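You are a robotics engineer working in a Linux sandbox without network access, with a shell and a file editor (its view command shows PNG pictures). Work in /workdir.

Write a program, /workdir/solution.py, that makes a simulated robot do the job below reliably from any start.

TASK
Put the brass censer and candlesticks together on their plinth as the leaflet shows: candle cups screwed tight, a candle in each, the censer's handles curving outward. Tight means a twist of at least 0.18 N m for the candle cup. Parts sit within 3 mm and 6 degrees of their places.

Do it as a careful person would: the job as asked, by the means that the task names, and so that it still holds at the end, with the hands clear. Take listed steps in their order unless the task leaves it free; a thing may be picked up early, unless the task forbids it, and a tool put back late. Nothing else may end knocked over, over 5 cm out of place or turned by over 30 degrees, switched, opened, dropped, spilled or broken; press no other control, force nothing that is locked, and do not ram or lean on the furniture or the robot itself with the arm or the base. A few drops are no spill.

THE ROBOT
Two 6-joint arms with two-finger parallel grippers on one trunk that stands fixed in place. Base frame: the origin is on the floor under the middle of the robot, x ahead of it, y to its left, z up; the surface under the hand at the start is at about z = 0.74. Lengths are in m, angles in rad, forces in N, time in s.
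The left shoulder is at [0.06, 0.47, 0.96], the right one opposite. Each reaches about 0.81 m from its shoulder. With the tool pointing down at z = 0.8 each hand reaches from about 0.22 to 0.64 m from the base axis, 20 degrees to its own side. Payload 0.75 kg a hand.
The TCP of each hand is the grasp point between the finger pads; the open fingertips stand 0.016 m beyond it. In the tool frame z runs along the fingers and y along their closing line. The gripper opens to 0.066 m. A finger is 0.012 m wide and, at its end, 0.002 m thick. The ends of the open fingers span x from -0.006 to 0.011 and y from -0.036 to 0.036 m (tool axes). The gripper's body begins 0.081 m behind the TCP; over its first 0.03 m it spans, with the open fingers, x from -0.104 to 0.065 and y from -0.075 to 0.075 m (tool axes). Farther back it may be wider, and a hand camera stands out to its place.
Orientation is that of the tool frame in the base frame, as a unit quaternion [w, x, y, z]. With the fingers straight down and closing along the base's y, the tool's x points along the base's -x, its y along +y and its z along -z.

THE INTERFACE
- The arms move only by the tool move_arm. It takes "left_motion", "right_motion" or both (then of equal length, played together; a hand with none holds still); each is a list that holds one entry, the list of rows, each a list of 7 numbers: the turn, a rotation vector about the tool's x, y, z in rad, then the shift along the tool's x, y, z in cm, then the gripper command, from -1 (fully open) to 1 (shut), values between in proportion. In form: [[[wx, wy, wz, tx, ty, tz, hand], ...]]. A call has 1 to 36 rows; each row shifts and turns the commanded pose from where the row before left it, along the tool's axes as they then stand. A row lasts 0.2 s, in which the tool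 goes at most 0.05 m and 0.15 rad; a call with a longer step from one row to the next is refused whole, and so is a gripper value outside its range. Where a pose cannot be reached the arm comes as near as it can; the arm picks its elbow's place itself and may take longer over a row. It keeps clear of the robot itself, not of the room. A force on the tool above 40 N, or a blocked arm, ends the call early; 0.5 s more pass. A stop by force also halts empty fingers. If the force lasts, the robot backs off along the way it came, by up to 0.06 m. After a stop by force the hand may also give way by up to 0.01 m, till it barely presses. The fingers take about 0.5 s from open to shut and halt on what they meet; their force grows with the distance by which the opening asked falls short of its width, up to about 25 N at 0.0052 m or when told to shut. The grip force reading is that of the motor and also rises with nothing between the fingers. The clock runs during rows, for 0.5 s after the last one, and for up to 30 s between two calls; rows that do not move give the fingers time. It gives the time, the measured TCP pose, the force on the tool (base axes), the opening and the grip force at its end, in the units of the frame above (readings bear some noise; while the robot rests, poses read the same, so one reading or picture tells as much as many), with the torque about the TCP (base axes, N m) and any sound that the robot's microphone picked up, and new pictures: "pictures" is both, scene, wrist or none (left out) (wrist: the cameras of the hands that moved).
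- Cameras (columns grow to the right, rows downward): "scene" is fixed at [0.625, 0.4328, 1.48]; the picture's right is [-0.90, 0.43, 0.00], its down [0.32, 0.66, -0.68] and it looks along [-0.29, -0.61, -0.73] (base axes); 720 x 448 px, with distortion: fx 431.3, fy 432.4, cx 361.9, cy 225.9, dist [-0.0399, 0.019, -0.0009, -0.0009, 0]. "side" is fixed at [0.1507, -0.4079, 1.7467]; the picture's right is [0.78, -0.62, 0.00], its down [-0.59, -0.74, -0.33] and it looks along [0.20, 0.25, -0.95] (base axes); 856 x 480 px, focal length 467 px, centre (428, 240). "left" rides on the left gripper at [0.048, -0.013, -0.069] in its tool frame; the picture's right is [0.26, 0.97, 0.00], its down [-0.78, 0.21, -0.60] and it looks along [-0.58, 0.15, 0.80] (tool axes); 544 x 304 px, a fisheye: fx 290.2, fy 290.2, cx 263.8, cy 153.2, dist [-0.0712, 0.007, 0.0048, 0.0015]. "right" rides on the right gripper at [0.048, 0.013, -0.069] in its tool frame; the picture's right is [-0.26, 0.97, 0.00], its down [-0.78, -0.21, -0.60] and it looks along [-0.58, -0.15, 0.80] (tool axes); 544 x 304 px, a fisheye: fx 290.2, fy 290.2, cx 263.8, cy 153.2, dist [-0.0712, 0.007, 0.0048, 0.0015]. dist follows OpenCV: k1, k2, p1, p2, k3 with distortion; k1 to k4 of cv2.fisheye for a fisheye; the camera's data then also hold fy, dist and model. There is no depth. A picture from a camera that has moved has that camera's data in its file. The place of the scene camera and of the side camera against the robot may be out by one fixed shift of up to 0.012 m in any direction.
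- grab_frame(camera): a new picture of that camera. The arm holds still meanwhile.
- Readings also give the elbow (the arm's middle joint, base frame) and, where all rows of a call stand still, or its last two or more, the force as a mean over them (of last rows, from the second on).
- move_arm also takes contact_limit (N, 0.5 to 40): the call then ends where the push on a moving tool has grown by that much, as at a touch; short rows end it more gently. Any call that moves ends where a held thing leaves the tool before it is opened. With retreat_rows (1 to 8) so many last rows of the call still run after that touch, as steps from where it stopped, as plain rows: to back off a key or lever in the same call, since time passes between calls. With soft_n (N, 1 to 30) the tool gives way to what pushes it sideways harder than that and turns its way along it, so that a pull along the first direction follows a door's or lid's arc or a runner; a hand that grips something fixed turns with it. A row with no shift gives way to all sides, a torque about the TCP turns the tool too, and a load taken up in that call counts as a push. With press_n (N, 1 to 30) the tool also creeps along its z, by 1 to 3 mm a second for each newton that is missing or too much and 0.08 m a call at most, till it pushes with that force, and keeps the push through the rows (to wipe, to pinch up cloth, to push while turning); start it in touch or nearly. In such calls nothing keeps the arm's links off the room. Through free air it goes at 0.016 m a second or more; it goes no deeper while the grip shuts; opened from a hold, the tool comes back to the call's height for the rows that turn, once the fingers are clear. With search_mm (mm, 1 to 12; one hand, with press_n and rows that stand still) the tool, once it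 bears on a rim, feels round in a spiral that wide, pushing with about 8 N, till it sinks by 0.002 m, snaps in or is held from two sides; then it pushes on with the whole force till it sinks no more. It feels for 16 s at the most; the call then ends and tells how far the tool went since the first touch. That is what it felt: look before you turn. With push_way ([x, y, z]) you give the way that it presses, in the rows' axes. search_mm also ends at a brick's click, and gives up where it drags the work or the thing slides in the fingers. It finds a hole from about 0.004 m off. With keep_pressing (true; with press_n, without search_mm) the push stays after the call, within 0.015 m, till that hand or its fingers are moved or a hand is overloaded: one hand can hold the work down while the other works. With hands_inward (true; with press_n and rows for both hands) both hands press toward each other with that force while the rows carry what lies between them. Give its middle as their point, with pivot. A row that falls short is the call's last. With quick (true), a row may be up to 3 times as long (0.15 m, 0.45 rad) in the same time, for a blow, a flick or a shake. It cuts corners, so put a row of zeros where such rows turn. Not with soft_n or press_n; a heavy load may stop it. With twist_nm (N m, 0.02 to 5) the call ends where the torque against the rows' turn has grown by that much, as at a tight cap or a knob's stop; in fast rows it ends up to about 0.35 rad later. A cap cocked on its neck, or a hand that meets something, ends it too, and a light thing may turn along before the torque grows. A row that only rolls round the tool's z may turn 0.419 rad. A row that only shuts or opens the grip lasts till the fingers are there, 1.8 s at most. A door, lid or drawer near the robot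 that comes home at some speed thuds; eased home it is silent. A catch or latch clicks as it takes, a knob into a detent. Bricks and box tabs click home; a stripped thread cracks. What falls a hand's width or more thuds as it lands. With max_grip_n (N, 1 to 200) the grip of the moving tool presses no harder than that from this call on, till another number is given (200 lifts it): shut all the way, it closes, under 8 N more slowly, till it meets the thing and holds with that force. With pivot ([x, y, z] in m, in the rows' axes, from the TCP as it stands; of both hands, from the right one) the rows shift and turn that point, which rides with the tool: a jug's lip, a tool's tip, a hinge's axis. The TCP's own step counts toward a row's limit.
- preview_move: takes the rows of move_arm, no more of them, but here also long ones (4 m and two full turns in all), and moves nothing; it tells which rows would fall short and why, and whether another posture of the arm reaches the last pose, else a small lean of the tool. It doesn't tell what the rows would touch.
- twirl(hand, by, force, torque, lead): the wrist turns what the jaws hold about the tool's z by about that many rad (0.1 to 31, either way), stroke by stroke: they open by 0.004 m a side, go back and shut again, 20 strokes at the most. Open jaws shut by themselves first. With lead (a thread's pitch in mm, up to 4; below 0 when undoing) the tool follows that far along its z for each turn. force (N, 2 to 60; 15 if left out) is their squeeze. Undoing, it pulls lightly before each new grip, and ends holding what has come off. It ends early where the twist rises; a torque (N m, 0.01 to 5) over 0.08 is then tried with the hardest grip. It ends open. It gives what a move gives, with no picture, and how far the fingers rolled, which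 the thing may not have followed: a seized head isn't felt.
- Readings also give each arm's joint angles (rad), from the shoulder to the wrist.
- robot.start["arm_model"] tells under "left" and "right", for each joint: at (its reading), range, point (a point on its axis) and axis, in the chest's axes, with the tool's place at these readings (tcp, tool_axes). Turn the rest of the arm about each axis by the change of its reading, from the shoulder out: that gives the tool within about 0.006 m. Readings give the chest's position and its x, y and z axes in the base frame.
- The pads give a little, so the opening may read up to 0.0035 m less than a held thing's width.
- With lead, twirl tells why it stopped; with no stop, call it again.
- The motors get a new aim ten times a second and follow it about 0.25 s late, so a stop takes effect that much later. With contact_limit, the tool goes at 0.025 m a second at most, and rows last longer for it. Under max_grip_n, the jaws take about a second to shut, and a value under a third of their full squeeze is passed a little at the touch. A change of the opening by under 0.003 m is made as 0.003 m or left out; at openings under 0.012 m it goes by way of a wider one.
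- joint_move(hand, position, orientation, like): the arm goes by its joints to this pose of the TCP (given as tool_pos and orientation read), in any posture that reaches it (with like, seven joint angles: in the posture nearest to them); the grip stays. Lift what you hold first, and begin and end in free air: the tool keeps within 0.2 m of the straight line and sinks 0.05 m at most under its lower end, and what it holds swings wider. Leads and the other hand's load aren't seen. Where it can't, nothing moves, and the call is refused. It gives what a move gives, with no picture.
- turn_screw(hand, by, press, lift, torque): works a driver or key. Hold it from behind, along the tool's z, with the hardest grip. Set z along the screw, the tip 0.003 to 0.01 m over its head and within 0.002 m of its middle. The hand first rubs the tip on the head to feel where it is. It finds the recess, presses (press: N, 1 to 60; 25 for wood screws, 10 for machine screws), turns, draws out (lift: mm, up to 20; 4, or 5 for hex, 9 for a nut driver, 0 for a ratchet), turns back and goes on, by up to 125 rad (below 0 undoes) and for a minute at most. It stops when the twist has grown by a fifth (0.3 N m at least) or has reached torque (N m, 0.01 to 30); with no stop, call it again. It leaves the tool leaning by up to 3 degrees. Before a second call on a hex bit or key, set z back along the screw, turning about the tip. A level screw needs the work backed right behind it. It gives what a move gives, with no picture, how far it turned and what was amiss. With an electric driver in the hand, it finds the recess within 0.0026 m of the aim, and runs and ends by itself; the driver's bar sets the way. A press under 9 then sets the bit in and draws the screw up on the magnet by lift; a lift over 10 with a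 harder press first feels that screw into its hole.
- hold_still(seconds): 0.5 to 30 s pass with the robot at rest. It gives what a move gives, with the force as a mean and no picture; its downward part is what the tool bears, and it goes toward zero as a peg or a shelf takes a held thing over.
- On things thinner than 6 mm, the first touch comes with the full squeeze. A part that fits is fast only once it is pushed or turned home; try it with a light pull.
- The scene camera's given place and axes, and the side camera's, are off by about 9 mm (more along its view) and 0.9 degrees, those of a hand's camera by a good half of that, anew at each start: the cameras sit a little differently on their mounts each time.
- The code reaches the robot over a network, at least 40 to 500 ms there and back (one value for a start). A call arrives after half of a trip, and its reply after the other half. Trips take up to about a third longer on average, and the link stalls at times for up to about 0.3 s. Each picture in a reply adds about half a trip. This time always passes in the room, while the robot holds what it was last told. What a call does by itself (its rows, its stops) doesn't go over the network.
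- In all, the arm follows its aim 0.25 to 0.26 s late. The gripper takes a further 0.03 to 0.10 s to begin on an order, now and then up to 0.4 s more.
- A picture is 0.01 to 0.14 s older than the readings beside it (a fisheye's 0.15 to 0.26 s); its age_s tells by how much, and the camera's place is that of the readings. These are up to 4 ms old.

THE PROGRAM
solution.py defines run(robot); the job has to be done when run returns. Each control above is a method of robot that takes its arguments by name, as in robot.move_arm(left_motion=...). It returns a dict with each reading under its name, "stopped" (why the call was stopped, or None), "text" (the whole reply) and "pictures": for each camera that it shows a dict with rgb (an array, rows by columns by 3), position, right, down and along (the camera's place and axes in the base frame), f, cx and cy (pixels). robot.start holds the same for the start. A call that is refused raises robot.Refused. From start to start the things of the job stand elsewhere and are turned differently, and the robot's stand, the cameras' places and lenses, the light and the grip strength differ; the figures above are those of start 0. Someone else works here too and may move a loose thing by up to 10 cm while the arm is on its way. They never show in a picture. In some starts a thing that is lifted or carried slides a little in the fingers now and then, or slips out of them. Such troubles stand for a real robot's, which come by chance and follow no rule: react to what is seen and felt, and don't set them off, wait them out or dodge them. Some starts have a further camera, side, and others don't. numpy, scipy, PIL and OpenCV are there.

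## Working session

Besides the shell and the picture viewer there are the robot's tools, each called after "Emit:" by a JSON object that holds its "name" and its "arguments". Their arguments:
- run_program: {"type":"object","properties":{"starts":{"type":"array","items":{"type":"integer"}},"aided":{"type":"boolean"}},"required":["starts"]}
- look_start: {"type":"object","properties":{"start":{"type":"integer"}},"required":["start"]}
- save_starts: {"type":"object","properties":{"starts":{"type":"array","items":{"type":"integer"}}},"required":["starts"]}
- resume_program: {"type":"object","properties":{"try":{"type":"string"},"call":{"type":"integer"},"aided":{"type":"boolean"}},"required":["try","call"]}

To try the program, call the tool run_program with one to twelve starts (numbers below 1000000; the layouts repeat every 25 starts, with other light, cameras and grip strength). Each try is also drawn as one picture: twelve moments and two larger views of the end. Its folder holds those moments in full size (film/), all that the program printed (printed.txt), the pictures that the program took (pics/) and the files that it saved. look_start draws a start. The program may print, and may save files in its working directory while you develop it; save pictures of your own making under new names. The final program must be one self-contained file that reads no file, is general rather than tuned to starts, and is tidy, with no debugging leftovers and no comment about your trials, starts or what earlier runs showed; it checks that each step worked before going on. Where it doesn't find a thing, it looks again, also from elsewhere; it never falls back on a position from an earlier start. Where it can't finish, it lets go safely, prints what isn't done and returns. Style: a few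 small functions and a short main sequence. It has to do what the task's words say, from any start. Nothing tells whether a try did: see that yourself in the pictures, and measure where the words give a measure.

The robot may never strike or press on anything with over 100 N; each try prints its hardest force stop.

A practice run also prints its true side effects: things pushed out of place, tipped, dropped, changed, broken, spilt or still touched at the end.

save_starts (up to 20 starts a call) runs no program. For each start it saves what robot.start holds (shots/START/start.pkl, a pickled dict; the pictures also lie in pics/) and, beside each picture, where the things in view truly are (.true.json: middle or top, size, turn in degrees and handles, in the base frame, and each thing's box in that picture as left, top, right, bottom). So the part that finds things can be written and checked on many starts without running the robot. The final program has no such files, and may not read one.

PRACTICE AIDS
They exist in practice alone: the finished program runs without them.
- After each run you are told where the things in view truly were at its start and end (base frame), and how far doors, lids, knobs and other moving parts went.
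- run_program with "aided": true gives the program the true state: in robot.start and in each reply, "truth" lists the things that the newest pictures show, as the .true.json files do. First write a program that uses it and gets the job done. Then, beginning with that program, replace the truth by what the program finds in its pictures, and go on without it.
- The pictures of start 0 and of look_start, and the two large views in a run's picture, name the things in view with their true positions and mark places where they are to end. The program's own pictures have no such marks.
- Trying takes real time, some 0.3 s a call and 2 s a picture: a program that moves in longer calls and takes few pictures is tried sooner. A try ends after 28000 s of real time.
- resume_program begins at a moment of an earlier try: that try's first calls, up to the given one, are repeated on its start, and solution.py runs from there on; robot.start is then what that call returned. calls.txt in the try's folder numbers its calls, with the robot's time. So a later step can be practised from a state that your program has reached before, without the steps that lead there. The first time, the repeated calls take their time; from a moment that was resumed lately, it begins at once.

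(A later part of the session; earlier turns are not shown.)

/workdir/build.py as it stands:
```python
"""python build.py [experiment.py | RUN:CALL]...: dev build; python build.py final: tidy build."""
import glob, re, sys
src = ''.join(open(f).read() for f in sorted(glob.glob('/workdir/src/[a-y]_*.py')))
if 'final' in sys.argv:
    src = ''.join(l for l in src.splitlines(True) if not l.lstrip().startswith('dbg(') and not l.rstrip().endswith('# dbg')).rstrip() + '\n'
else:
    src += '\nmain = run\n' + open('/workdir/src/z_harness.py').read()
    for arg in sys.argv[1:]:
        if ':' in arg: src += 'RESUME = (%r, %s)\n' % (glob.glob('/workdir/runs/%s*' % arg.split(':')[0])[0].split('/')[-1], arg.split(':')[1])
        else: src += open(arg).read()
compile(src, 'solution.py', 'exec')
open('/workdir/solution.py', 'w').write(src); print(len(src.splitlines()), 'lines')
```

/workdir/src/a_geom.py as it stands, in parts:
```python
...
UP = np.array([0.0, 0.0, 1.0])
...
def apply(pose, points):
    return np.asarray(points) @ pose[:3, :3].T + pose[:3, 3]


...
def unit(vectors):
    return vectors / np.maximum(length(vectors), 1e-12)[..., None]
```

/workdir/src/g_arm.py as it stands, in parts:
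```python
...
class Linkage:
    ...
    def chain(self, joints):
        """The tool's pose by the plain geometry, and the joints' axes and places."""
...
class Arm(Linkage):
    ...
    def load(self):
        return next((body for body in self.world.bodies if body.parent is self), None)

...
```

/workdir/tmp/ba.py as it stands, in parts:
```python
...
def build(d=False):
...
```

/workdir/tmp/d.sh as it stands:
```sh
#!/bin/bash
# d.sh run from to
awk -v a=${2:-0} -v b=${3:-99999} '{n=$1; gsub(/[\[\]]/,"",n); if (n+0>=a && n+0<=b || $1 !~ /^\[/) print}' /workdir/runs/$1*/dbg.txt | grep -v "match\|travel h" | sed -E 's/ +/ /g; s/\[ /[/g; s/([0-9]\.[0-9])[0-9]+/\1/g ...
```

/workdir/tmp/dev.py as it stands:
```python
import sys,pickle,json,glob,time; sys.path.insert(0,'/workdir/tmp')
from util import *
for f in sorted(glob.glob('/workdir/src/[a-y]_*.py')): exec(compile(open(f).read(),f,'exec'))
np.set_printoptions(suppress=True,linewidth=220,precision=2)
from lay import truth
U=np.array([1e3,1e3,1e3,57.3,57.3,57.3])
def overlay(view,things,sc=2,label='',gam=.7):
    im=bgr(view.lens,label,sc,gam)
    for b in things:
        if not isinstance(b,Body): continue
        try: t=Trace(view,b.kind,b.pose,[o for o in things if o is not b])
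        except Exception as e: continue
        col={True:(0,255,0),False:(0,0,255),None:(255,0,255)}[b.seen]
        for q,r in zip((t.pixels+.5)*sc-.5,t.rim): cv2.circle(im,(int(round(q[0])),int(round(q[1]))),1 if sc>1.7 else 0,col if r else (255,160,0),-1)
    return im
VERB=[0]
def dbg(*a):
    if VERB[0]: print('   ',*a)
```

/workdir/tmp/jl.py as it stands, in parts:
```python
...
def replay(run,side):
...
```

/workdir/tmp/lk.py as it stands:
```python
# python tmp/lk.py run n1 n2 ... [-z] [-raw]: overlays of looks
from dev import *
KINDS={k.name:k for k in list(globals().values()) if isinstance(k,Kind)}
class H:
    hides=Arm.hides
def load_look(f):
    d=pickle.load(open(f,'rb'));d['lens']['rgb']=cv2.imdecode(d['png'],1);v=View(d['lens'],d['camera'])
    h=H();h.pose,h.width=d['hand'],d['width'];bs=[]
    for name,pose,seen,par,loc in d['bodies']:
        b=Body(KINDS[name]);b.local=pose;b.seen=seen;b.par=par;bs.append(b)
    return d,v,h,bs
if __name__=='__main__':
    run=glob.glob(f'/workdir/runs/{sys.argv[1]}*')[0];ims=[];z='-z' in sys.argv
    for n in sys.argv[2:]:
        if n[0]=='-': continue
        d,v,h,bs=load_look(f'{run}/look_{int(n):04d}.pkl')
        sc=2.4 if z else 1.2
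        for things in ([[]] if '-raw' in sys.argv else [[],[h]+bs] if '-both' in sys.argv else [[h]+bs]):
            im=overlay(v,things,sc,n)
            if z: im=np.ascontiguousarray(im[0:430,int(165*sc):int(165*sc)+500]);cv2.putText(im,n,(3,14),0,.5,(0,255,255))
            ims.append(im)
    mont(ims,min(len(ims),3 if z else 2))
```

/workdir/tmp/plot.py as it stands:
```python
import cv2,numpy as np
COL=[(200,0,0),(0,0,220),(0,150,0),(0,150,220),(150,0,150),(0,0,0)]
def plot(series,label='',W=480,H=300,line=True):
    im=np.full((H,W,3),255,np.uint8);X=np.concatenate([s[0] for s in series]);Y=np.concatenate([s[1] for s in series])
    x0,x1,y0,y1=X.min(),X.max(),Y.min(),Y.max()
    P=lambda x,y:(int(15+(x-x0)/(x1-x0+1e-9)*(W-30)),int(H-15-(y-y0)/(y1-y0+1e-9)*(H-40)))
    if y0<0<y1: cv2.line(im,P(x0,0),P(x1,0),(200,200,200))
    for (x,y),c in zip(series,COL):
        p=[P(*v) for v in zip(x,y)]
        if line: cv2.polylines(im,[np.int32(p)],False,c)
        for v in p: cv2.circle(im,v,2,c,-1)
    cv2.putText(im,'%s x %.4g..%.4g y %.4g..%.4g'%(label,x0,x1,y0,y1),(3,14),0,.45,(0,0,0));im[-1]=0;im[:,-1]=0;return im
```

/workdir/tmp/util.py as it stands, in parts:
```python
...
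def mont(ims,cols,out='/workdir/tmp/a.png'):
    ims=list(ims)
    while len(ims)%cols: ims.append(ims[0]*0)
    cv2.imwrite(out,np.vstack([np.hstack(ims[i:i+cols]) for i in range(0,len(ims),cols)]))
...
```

View /workdir/tmp/a.png

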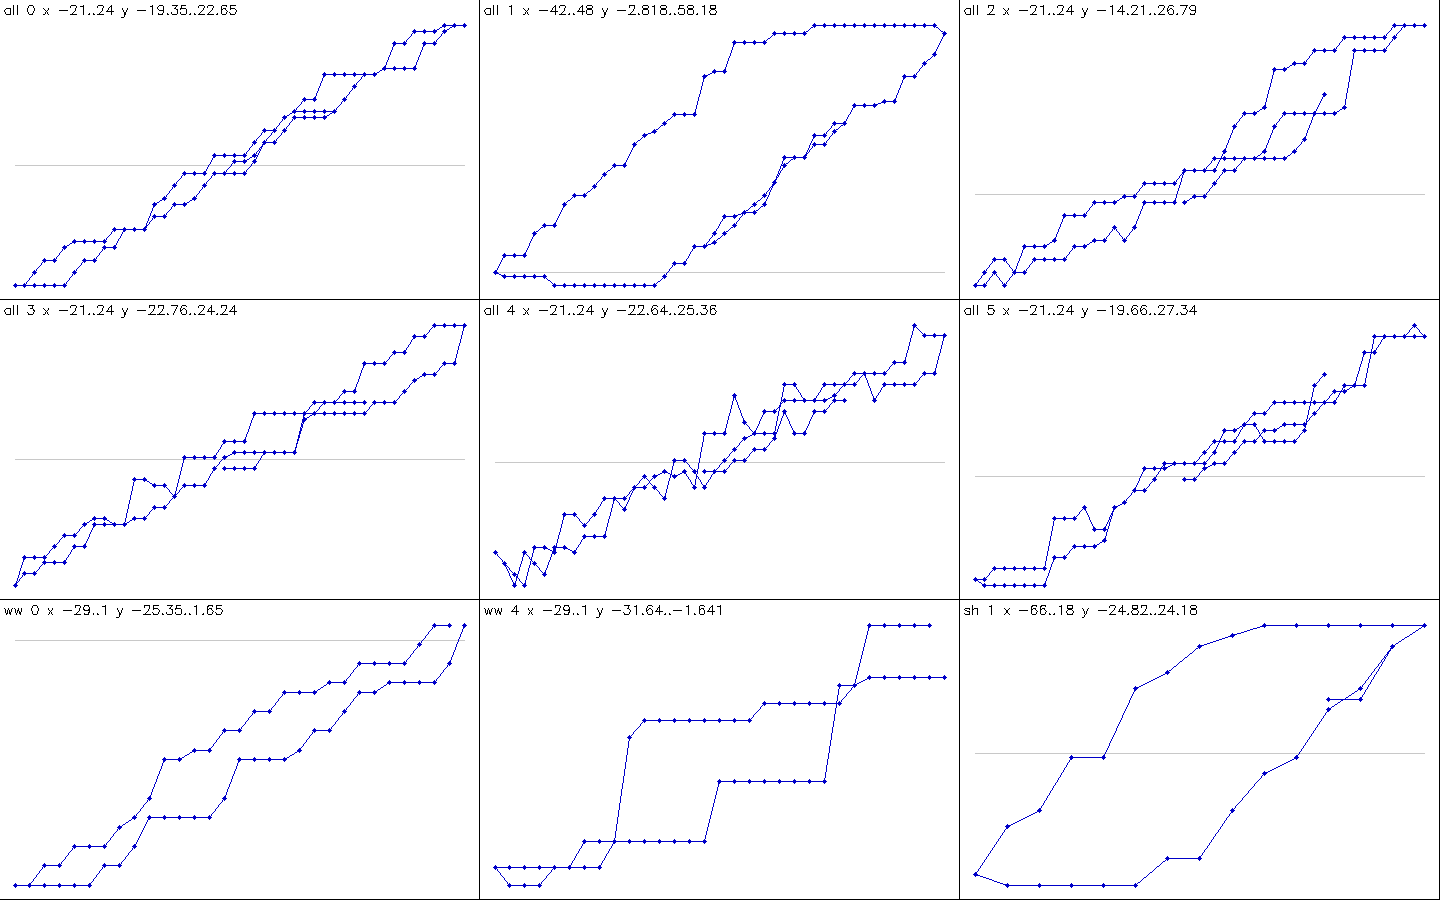

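```bash
cd /workdir
cat tmp/specs.py tmp/ba.py | cut -c1-260
```

```text
# name -> (params, builder)
import numpy as np
def prof(p,first=True,last=True):
    v=list(zip(p[0::2],p[1::2]))
    return v
def flat(l): return [float(x) for q in l for x in q]
SPEC={}
def lathe(pts,bottom=0,top=None,**kw):
    return lambda p: Shape(Solid(([(0,p[1])] if bottom==0 else [])+prof(p)+([(0,p[-1])] if top is None else [])),**kw)
def reg(n,p,f): SPEC[n]=[np.array(p,float),f]
p=[(10,0),(10.3,2.5),(8,5),(12.5,12),(14,19),(13.3,24),(7,41),(7,47),(10.4,50),(8,54),(9,56),(3.5,56)]
reg('stem',flat(p),lambda p:Shape(Solid(prof(p)+[(p[-2],p[1])])))
p=[(9.5,0),(9.5,2),(8,4),(11,9),(12,24),(13,29),(8.7,29),(8.7,14)]
reg('cup',flat(p),lathe(p))
p=[(10,0),(29,3),(29,12),(26.5,12),(26,5),(12,5),(11.5,9),(3.5,9)]
reg('pan',flat(p),lambda p:Shape(Solid(prof(p)+[(p[-2],p[1])]),pitch=2.5))
p=[(22,13),(21,16),(15,21),(15.5,27),(3,27),(3,104)]
reg('foot',[25,13]+flat(p),lambda p:Shape(block(p[0],p[0],(0,p[1])),Solid([(0,p[1]),(p[2],p[1])]+prof(p[4:])+[(0,p[-1])]),pitch=2))
p=[(18,0),(18,6),(26.5,6),(26.5,14),(20,25),(8,30),(8,33),(2.5,33),(2.5,42)]
reg('lid',flat(p),lathe(p,pitch=2))
p=[(17,0),(17,5),(27,13),(30,22),(29,32),(24,41),(26,50),(19.5,50),(19.5,15)]
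reg('bowl',[47,9.5,15,35,33,43,5.5]+flat(p),lambda p:Shape(Solid([(0,0)]+prof(p[7:])+[(0,p[-1])]),*[block(sorted((25*s,p[0]*s)),p[1],p[2:4]) for s in(-1,1)],*[block(sorted((p[4]*s,p[5]*s)),p[6],(p[2]+3,p[3]),True) for s in(-1,1)],pitch=2))
p=[(7,0),(7,2),(5,4),(8,7),(10.5,13),(8,23),(2,32)]
reg('finial',flat(p),lathe(p))
p=[(21,13),(20,16),(13,22),(13,28),(18,34)]
reg('pedestal',[29,22,13,7,4.5,46]+flat(p),lambda p:Shape(block(p[0],p[1],(0,p[2])),Solid([(0,p[2]),(p[6],p[2])]+prof(p[8:])+[(0,p[-1])]),block(p[3],p[4],(p[-1],p[5])),pitch=2))
p=[(8,0),(8,53),(4,60)]
reg('candle',flat(p),lathe(p,pitch=2))
reg('plinth',[157,52,6,31,24,112,26,20,56,125,16,150],lambda p:Shape(block(p[0],p[1],(p[2],26)),*[block(sorted((p[9]*s,p[11]*s)),p[8],(0,p[10])) for s in(-1,1)],block(p[3],p[4],(p[7],26),True),*[block((s*p[5]-p[6],s*p[5]+p[6]),p[6],(p[7],26),True) for s in(-1,
p=[(-3.5,0),(3.5,0),(3.5,22),(5.5,33),(10,43),(19,54),(13,59),(3,47),(-2,35),(-3.5,22)]
reg('handle',[5]+flat(p),lambda p:Shape(Solid(prof(p[1:]),(-p[0],p[0]))))
reg('rack',[13,48,16],lambda p:Shape(block(p[0],p[1],(0,p[2])),pitch=3))
reg('crack',[45,13,14],lambda p:Shape(block(p[0],p[1],(0,p[2])),pitch=3))
import sys,pickle,json; sys.path.insert(0,'/workdir/tmp')
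from util import *
for f in ('a_geom','b_shape','d_view'): exec(open(f'/workdir/src/{f}.py').read())
exec(open('/workdir/tmp/specs.py').read())
np.set_printoptions(suppress=True,linewidth=220,precision=2)
from lay import truth
def bodies(s):
    B=[];T=truth(s)
    for t in T:
        n=t['name'].split()[-1];p=frame([*t['centre'][:2],t['foot_top_z'][0]],[0,0,t['yaw']*DEG])
        if n=='handle': p=p@frame([-0.008,0,0.001])
        B.append([n,p])
        if n=='cup': B.append([n,p@frame([0.05,0,0])])
    for n,r in (('handle','rack'),('candle','crack')):
        a,b=[p for m,p in B if m==n];p=a.copy();p[:2,3]=(a+b)[:2,3]/2;p[2,3]=.744;B.append([r,p])
    return B
def fingermask(v,hand):
    m=np.zeros((304,544),np.uint8)
    for poly in ([(0,205),(155,108),(192,120),(180,304),(0,304)],[(328,62),(480,100),(544,85),(544,304),(375,304),(328,105)]):
        poly=np.array(poly)
        if hand=='left': poly[:,0]=528-poly[:,0];poly[poly[:,0]==528,0]=544
        cv2.fillPoly(m,[poly],1)
    v.blocked=cv2.dilate(m,np.ones((9,9)))
def visible(v,cam,B,SH,i):
    n,T=B[i][:2];eye=apply(inverse(T),cam[:3,3]);P,Tn,out,con,cre=SH[n].outline(eye)
    X=apply(T,P);u=v.project(apply(inverse(cam),X));ok=(con|cre)&v.shows(u)
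    for m,T2,*_ in B:
        if ok.any():
            I=inverse(T2);ok[ok]=~SH[m].hides(apply(I,cam[:3,3]),apply(I,X[ok]))
    return ok,P,Tn,con,eye
def overlay(v,cam,B,SH,sc=3,box=None,label=''):
    im=bgr(v.lens,'',sc,.7)
    for i in range(len(B)):
        ok,P,Tn,con,eye=visible(v,cam,B,SH,i)
        u=v.project(apply(inverse(cam)@B[i][1],P[ok]))
        for q,c in zip((u+.5)*sc-.5,con[ok]): cv2.circle(im,(int(round(q[0])),int(round(q[1]))),1 if sc>1.5 else 0,(0,255,0) if c else (255,128,0),-1)
    if box is not None:
        x,y,w=box;im=cv2.resize(cv2.getRectSubPix(im,(int(2*w*sc),int(2*w*sc)),(x*sc,y*sc)),(400,400),interpolation=cv2.INTER_AREA)
    cv2.putText(im,str(label),(3,14),0,0.5,(0,255,255))
    return im
def load():
    V=[]
    for k,(f,s) in enumerate((('003_start0',0),('005_start25',25))):
        L=pickle.load(open(f'/workdir/runs/{f}/log.pkl','rb'));L=L[1] if k else L
        for i,r in enumerate(L):
            if r.get('pictures') and (k or i>=39) and not r['stopped']:
                v=View(r['pictures'][r['hand']]);fingermask(v,r['hand']);v.id=(k,i);v.r=r;v.hand=r['hand'];v.cam=v.read.copy();v.set=0;V.append(v)
    return V
def coarse(v,B,SH):
    U=[];N=[];X=[]
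    for i in range(len(B)):
        ok,P,Tn,con,eye=visible(v,v.cam,B,SH,i);ok&=con
        c=apply(inverse(v.cam)@B[i][1],P[ok]);t=Tn[ok]@(inverse(v.cam)@B[i][1])[:3,:3].T
        u=v.project(c);n=unit(v.project(c+t*1e-4)-u)[:,::-1]*[1,-1];X.append(c);N.append(n)
    X=np.vstack(X)[::3];N=np.vstack(N)[::3]
    best=(-1,)
    g=np.stack(np.meshgrid(*[np.arange(-16,16.1,1)*MM]*2),-1).reshape(-1,2)
    for dz in np.arange(-15,15.1,2.5)*MM:
        d=np.c_[g,np.full(len(g),dz)]
        u=v.project(X-(d@v.cam[:3,:3])[:,None]);c=v.contrast(u,N[None]);sc=(c/(c+12)).mean(1)
        if sc.max()>best[0]: best=(sc.max(),d[sc.argmax()])
    v.cam=frame(best[1])@v.cam
    return best
def linear(v,B,SH,i,reach,sig,SHd=None):
    n,T=B[i][:2];ok,P,Tn,con,eye=visible(v,v.cam,B,SH,i)
    if ok.sum()<8: return None
    M=inverse(v.cam)@T;c=apply(M,P[ok]);u=v.project(c);nn=unit(v.project(c+Tn[ok]@M[:3,:3].T*1e-4)-u)[:,::-1]*[1,-1]
    G=np.stack([((v.project(c+v.cam[k,:3]*1e-5)-u)*nn).sum(1)/1e-5 for k in range(3)],1)
    off,st=v.steps(u,nn,reach);w=st*np.exp(-off**2/2/sig**2);W=w.sum(1);r=(w*off).sum(1)/(W+1e-9);W=W/(W+0.15)*np.where(con[ok],1,0.5)
    X=apply(T,P[ok]);Js=None
    if SHd: Js=np.stack([((s.outline(eye)[0][ok]-P[ok])@T[:3,:3].T*G).sum(1)/1e-5 for s in SHd[n]],1)
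    return r,W,G,X,Js
def build(d=False):
    SH={n:f(p) for n,(p,f) in SPEC.items()}
    for s in SH.values(): s.edges()
    if not d: return SH,None
    SHd={n:[f(p+1e-5*e) for e in np.eye(len(p))] for n,(p,f) in SPEC.items()}
    for n in SH:
        for k,s in enumerate(SHd[n]):
            if s.all_edges.shape!=SH[n].all_edges.shape or s.bands.shape!=SH[n].bands.shape: SHd[n][k]=SH[n]
            s.real=SH[n].real
    return SH,SHd
def campose(v,B,SH,sigs):
    for sig in sigs:
        H=np.diag([1/.01**2]*3+[1/.04**2]*3);g=H@gap(v.read,v.cam);tot=0;nn=0
        for i in range(len(B)):
            o=linear(v,B,SH,i,max(3,round(2.5*sig)),sig)
            if o:
                r,W,G,X,_=o;Jc=-np.c_[G,np.cross(X-v.cam[:3,3],G)];H+=Jc.T*W@Jc;g+=Jc.T@(W*r);tot+=W.sum();nn+=len(W)
        v.cam=nudged(v.cam,np.linalg.solve(H,g)*1.3)
    return tot/max(nn,1),nn
if __name__=='__main__':
    import time
    V=load();B=bodies(0);SH,_=build();t=time.time()
    for v in V:
        b=coarse(v,B,SH);q=campose(v,B,SH,[4,4,4,3,3,3,2,2,2,1.5,1.5])
        print(v.id,round(b[0],2),np.round(q,2),gap(v.cam,v.read)*[1e3,1e3,1e3,57,57,57])
    print(time.time()-t)
    pickle.dump(({v.id:v.cam for v in V},B,{n:p for n,(p,f) in SPEC.items()}),open('/workdir/tmp/ba.pkl','wb'))
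    mont([overlay(v,v.cam,B,SH,1.5,label=v.id) for v in V if v.id in[(0,43),(0,46),(0,53),(0,56),(1,6),(1,21),(1,30),(1,35)]],2)
```

```bash
cd /workdir; python tmp/lk.py 012 102 112 119 170 214 221 -z; ls runs/012_start0/*.npz; python - <<'E'
import numpy as np,cv2
d=np.load('/workdir/runs/012_start0/bare.npz')
im=np.dstack([d['shown']*80+(d['room'][1:-1,1:-1]*.004>.042)*170,d['shown']*80,d['rough']*255]).astype(np.uint8)
cv2.imwrite('/workdir/tmp/b.png',cv2.resize(im.transpose(1,0,2)[::-1,::-1],None,fx=4,fy=4,interpolation=0))
E
```

```text
runs/012_start0/bare.npz
```

View /workdir/tmp/a.png

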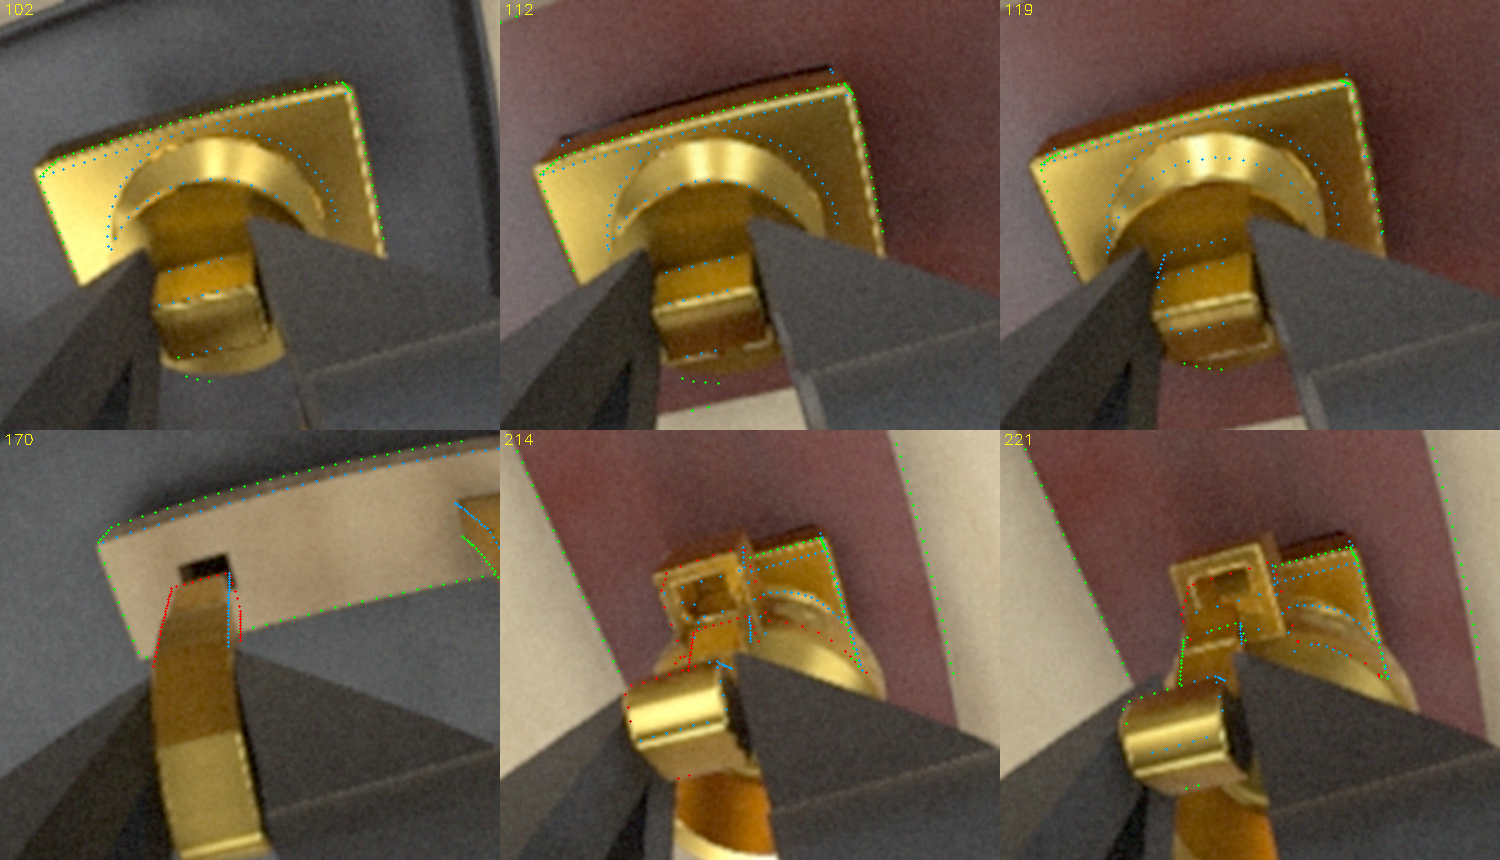

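View /workdir/tmp/b.png

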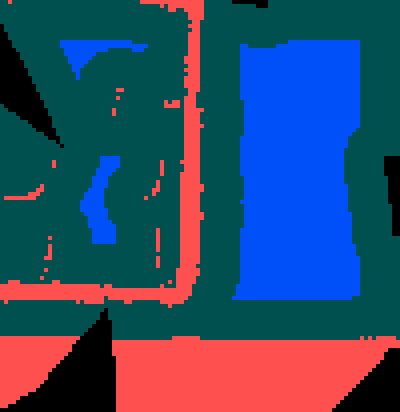

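```bash
cd /workdir; cat > tmp/lagfit.py <<'E'
from jl import *
from plot import *
ims=[];D={}
for run in sys.argv[1:]:
  for side in('right','left'):
    l,out=replay(run,side);rows=[]
    for (n0,r0,q0,_),(n,R,q,r) in zip(out,out[1:]):
        P=np.vstack([r0[-1:],R]);d=P[-1]-P[max(0,len(P)-5)]
        pose,_,pts=l.chain(q);o=unit((pts[4]-l.shoulder)*[1,1,0]);e,w,h=(np.array([pts[2],pts[4],apply(pose,-.1*UP)])-l.shoulder)@o
        ok=(abs(q-q0)>.008)&(abs(d)>.002)&(np.sign(d)==np.sign(q-q0))&(pose[2,3]>.87 or n<88)
        rows.append(np.r_[np.where(ok,np.sign(d),0),(R[-1]-q)*1000,.8*e+.4*w+h,.4*w+h-1.4*e])
    A=np.array(rows);D[run,side]=A
    if len(A)<8: continue
    s=''
    for j in range(6):
        k=A[:,j]!=0;M=A[k,12 if j==1 else 13];sg=A[k,j];X=np.c_[M,sg*M] if j in(1,2) else np.c_[1+0*sg,sg]
        c=np.linalg.lstsq(X,A[k,6+j],rcond=None)[0];s+='| %5.1f %5.1f (%.1f) '%(*c,(X@c-A[k,6+j]).std())
    print(run.ljust(12),side[0],len(A),s)
A=np.vstack(list(D.values()))
mont([plot([(A[A[:,j]==s,m],A[A[:,j]==s,6+j]) for s in(1,-1)],str(j),line=False) for j,m in((1,12),(2,13),(0,12))],3)
E
python tmp/lagfit.py 009 010_start1 010_start12 010_start7 011 012
```

```text
009          r 33 |   0.9   1.8 (1.4) | -34.1  30.4 (3.3) | -10.6  18.1 (2.4) |  -0.7   2.6 (0.7) |  -1.5   2.2 (3.1) |  -0.0   0.8 (2.5) 
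009          l 25 |  -1.1   1.9 (1.2) | -30.3  24.5 (4.5) | -13.6  16.7 (4.3) |   3.0   1.0 (0.0) |  -0.8   2.2 (3.8) |   0.2   3.0 (1.8) 
010_start1   r 33 |  -0.6   2.7 (2.1) | -34.2  33.6 (2.9) | -12.9  14.9 (2.4) |  -0.2   2.0 (2.5) |  -1.9   2.6 (3.0) |   1.0   6.0 (4.4) 
010_start1   l 25 |  -0.7   3.0 (1.5) | -29.6  25.9 (4.3) | -18.2  17.9 (4.8) |   2.8   2.0 (0.0) |   1.0   3.5 (4.0) |  -0.5   3.6 (3.6) 
010_start12  r 33 |  -0.6   2.7 (2.1) | -34.2  33.6 (2.9) | -12.9  14.9 (2.4) |  -0.2   2.0 (2.5) |  -1.9   2.6 (3.0) |   1.0   6.0 (4.4) 
010_start12  l 25 |  -0.7   3.0 (1.5) | -29.6  25.9 (4.3) | -18.2  17.9 (4.8) |   2.8   2.0 (0.0) |   1.0   3.5 (4.0) |  -0.5   3.6 (3.6) 
010_start7   r 33 |   0.2   2.2 (1.9) | -33.4  29.0 (2.5) | -16.4  21.3 (2.8) |   0.5   1.0 (0.0) |  -0.1   2.6 (2.3) |   1.3   2.7 (3.5) 
010_start7   l 26 |   0.4   2.5 (1.8) | -26.3  28.8 (4.6) | -29.2  19.5 (6.4) |   1.8   2.5 (0.0) |   1.3   4.6 (3.9) |   1.8   5.1 (2.7) 
011          r 104 |   0.1   2.7 (2.6) | -27.8  25.4 (5.5) | -18.9  20.5 (3.6) |   1.0   3.9 (2.8) |  -3.2   3.4 (3.5) |   1.1   2.9 (4.3) 
012          r 174 |   1.2   2.6 (2.6) | -30.8  25.0 (4.4) | -11.4  19.0 (3.2) |  -0.7   2.1 (2.8) |  -3.5   3.7 (3.6) |   1.7   2.6 (3.9) 
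012          l 45 |   2.1   2.3 (1.7) | -34.4  22.5 (8.7) |  -2.6  12.7 (8.9) |   0.8   4.8 (1.2) |  -2.3   0.3 (6.8) |   3.2   2.7 (3.7) 
```

View /workdir/tmp/a.png

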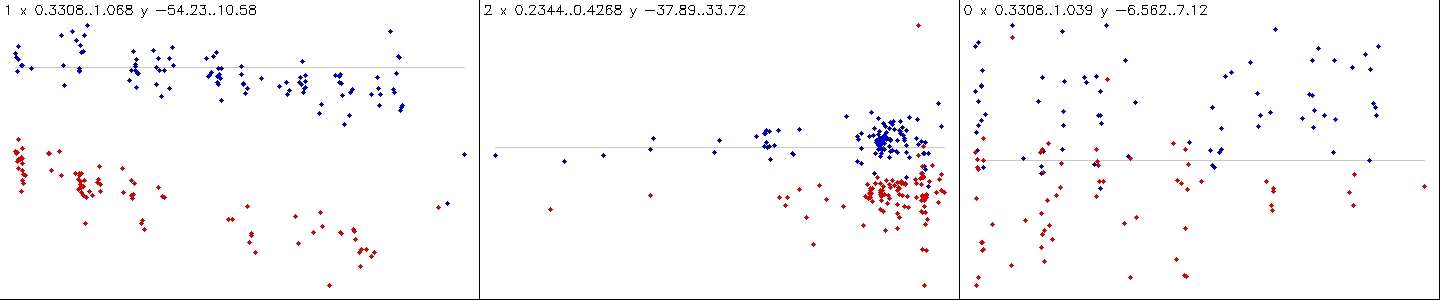

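```bash
cd /workdir; python - <<'E'
import pickle,numpy as np
np.set_printoptions(suppress=True,linewidth=250,precision=1)
o={k:np.array(v)*1000 for k,v in pickle.load(open('/workdir/runs/013_start0/stairs.pkl','rb')).items()}
A=o['sh'];print((A[:,6:12]-A[0,6:12]).T.round().astype(int));print((A[0,:6]-A[0,6:12]));print((A[:,12:]-A[0,12:]).T)
A=o['jump'];print((A[:,6:12]-A[0,6:12]).T.round().astype(int)[[1,2,5]])
print(np.unique(o['all'][:,6]))
E
```

```text
[[  0   0   0   0   0   0   0   0   0   0   0   0   0   0   0   0   0   0   0   0   0   0   0   0   0   0   0   0   0   0   0   0]
 [  0   0  10  14  14  14  14  14  14  12  10   5   2 -11 -11 -21 -24 -33 -35 -35 -35 -35 -35 -30 -30 -21 -14 -11  -2   2  10  14]
 [  0   0   0   0   0  -1  -1  -1  -3  -3  -3  -5  -5  -5  -5  -5  -5  -5  -5  -5  -5  -5  -3  -5  -5  -3  -3  -5  -3  -5  -3  -3]
 [  0   0   2   2   2   2   3   2   2   2   0   0   0   0   0   0   0   0   0   0   2   2   0   2   2   2   2   2   2   2   2   2]
 [  0  -1   2  -1   0   0   2   2   2  -3   2   4   2   0   0  -1   2   0  -1  -1  -1   0  -1   0  -3  -1   2   0   0   0  -3  -3]
 [  0   0  -1  -1  -1  -1  -3  -3  -3  -3  -5  -5  -5  -5  -5  -5  -5  -5  -5  -3  -5  -1   0  -1  -1  -1  -1  -1  -1  -1  -1  -1]]
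[ -0.7 -10.2  -6.8   1.8   1.6  -2.3]
[[ 0.   0.5 -1.7 -1.3 -1.4 -1.2 -1.3 -1.2 -1.1 -0.2 -0.1  0.7  1.2  2.6  2.6  3.9  3.9  5.   5.   5.1  4.9  4.7  4.8  4.   4.8  3.5  2.1  2.   1.   0.8 -0.3 -0.5]
 [ 0.   0.3 -0.6 -0.6 -0.7 -0.6 -0.4 -0.4 -0.1  0.2 -0.1  0.7  1.   1.8  1.9  3.4  2.9  3.9  3.9  4.   4.4  4.2  4.2  4.1  4.6  3.5  2.2  2.4  1.5  1.3  0.8  0.5]
 [ 0.  -0.1 -4.4 -6.3 -6.3 -6.3 -6.1 -6.  -5.6 -5.4 -4.  -0.9  0.1  5.3  5.6 10.3 11.6 16.1 16.3 16.4 16.5 16.5 16.4 14.6 13.9  9.8  7.   5.4  1.2  0.4 -4.3 -6. ]]
[[ 0  2  2  2  2  2  4  4  4  4  4  4  4  4  4  6  6  6  6  6  6  6  6  6  6  7  7  7  7  7]
 [ 0  0  0  0  0  0  0  0  0  0  0  0 -2 -2 -2 -2 -2 -4 -4 -4 -4 -4 -4 -4 -4 -4 -4 -4 -4 -2]
 [ 0 -4 -4 -4 -2 -2 -2 -2  0  0  3  3 -2 -4 -4 -4 -4 -4 -4 -4  0  0 -2 -6 -4 -4  1 -4 -4  0]]
[600. 602. 604. 606. 607. 609. 611. 613. 614. 616. 618. 620. 621. 623. 625. 627. 628. 630. 632. 634. 635. 639. 641. 642.]
```

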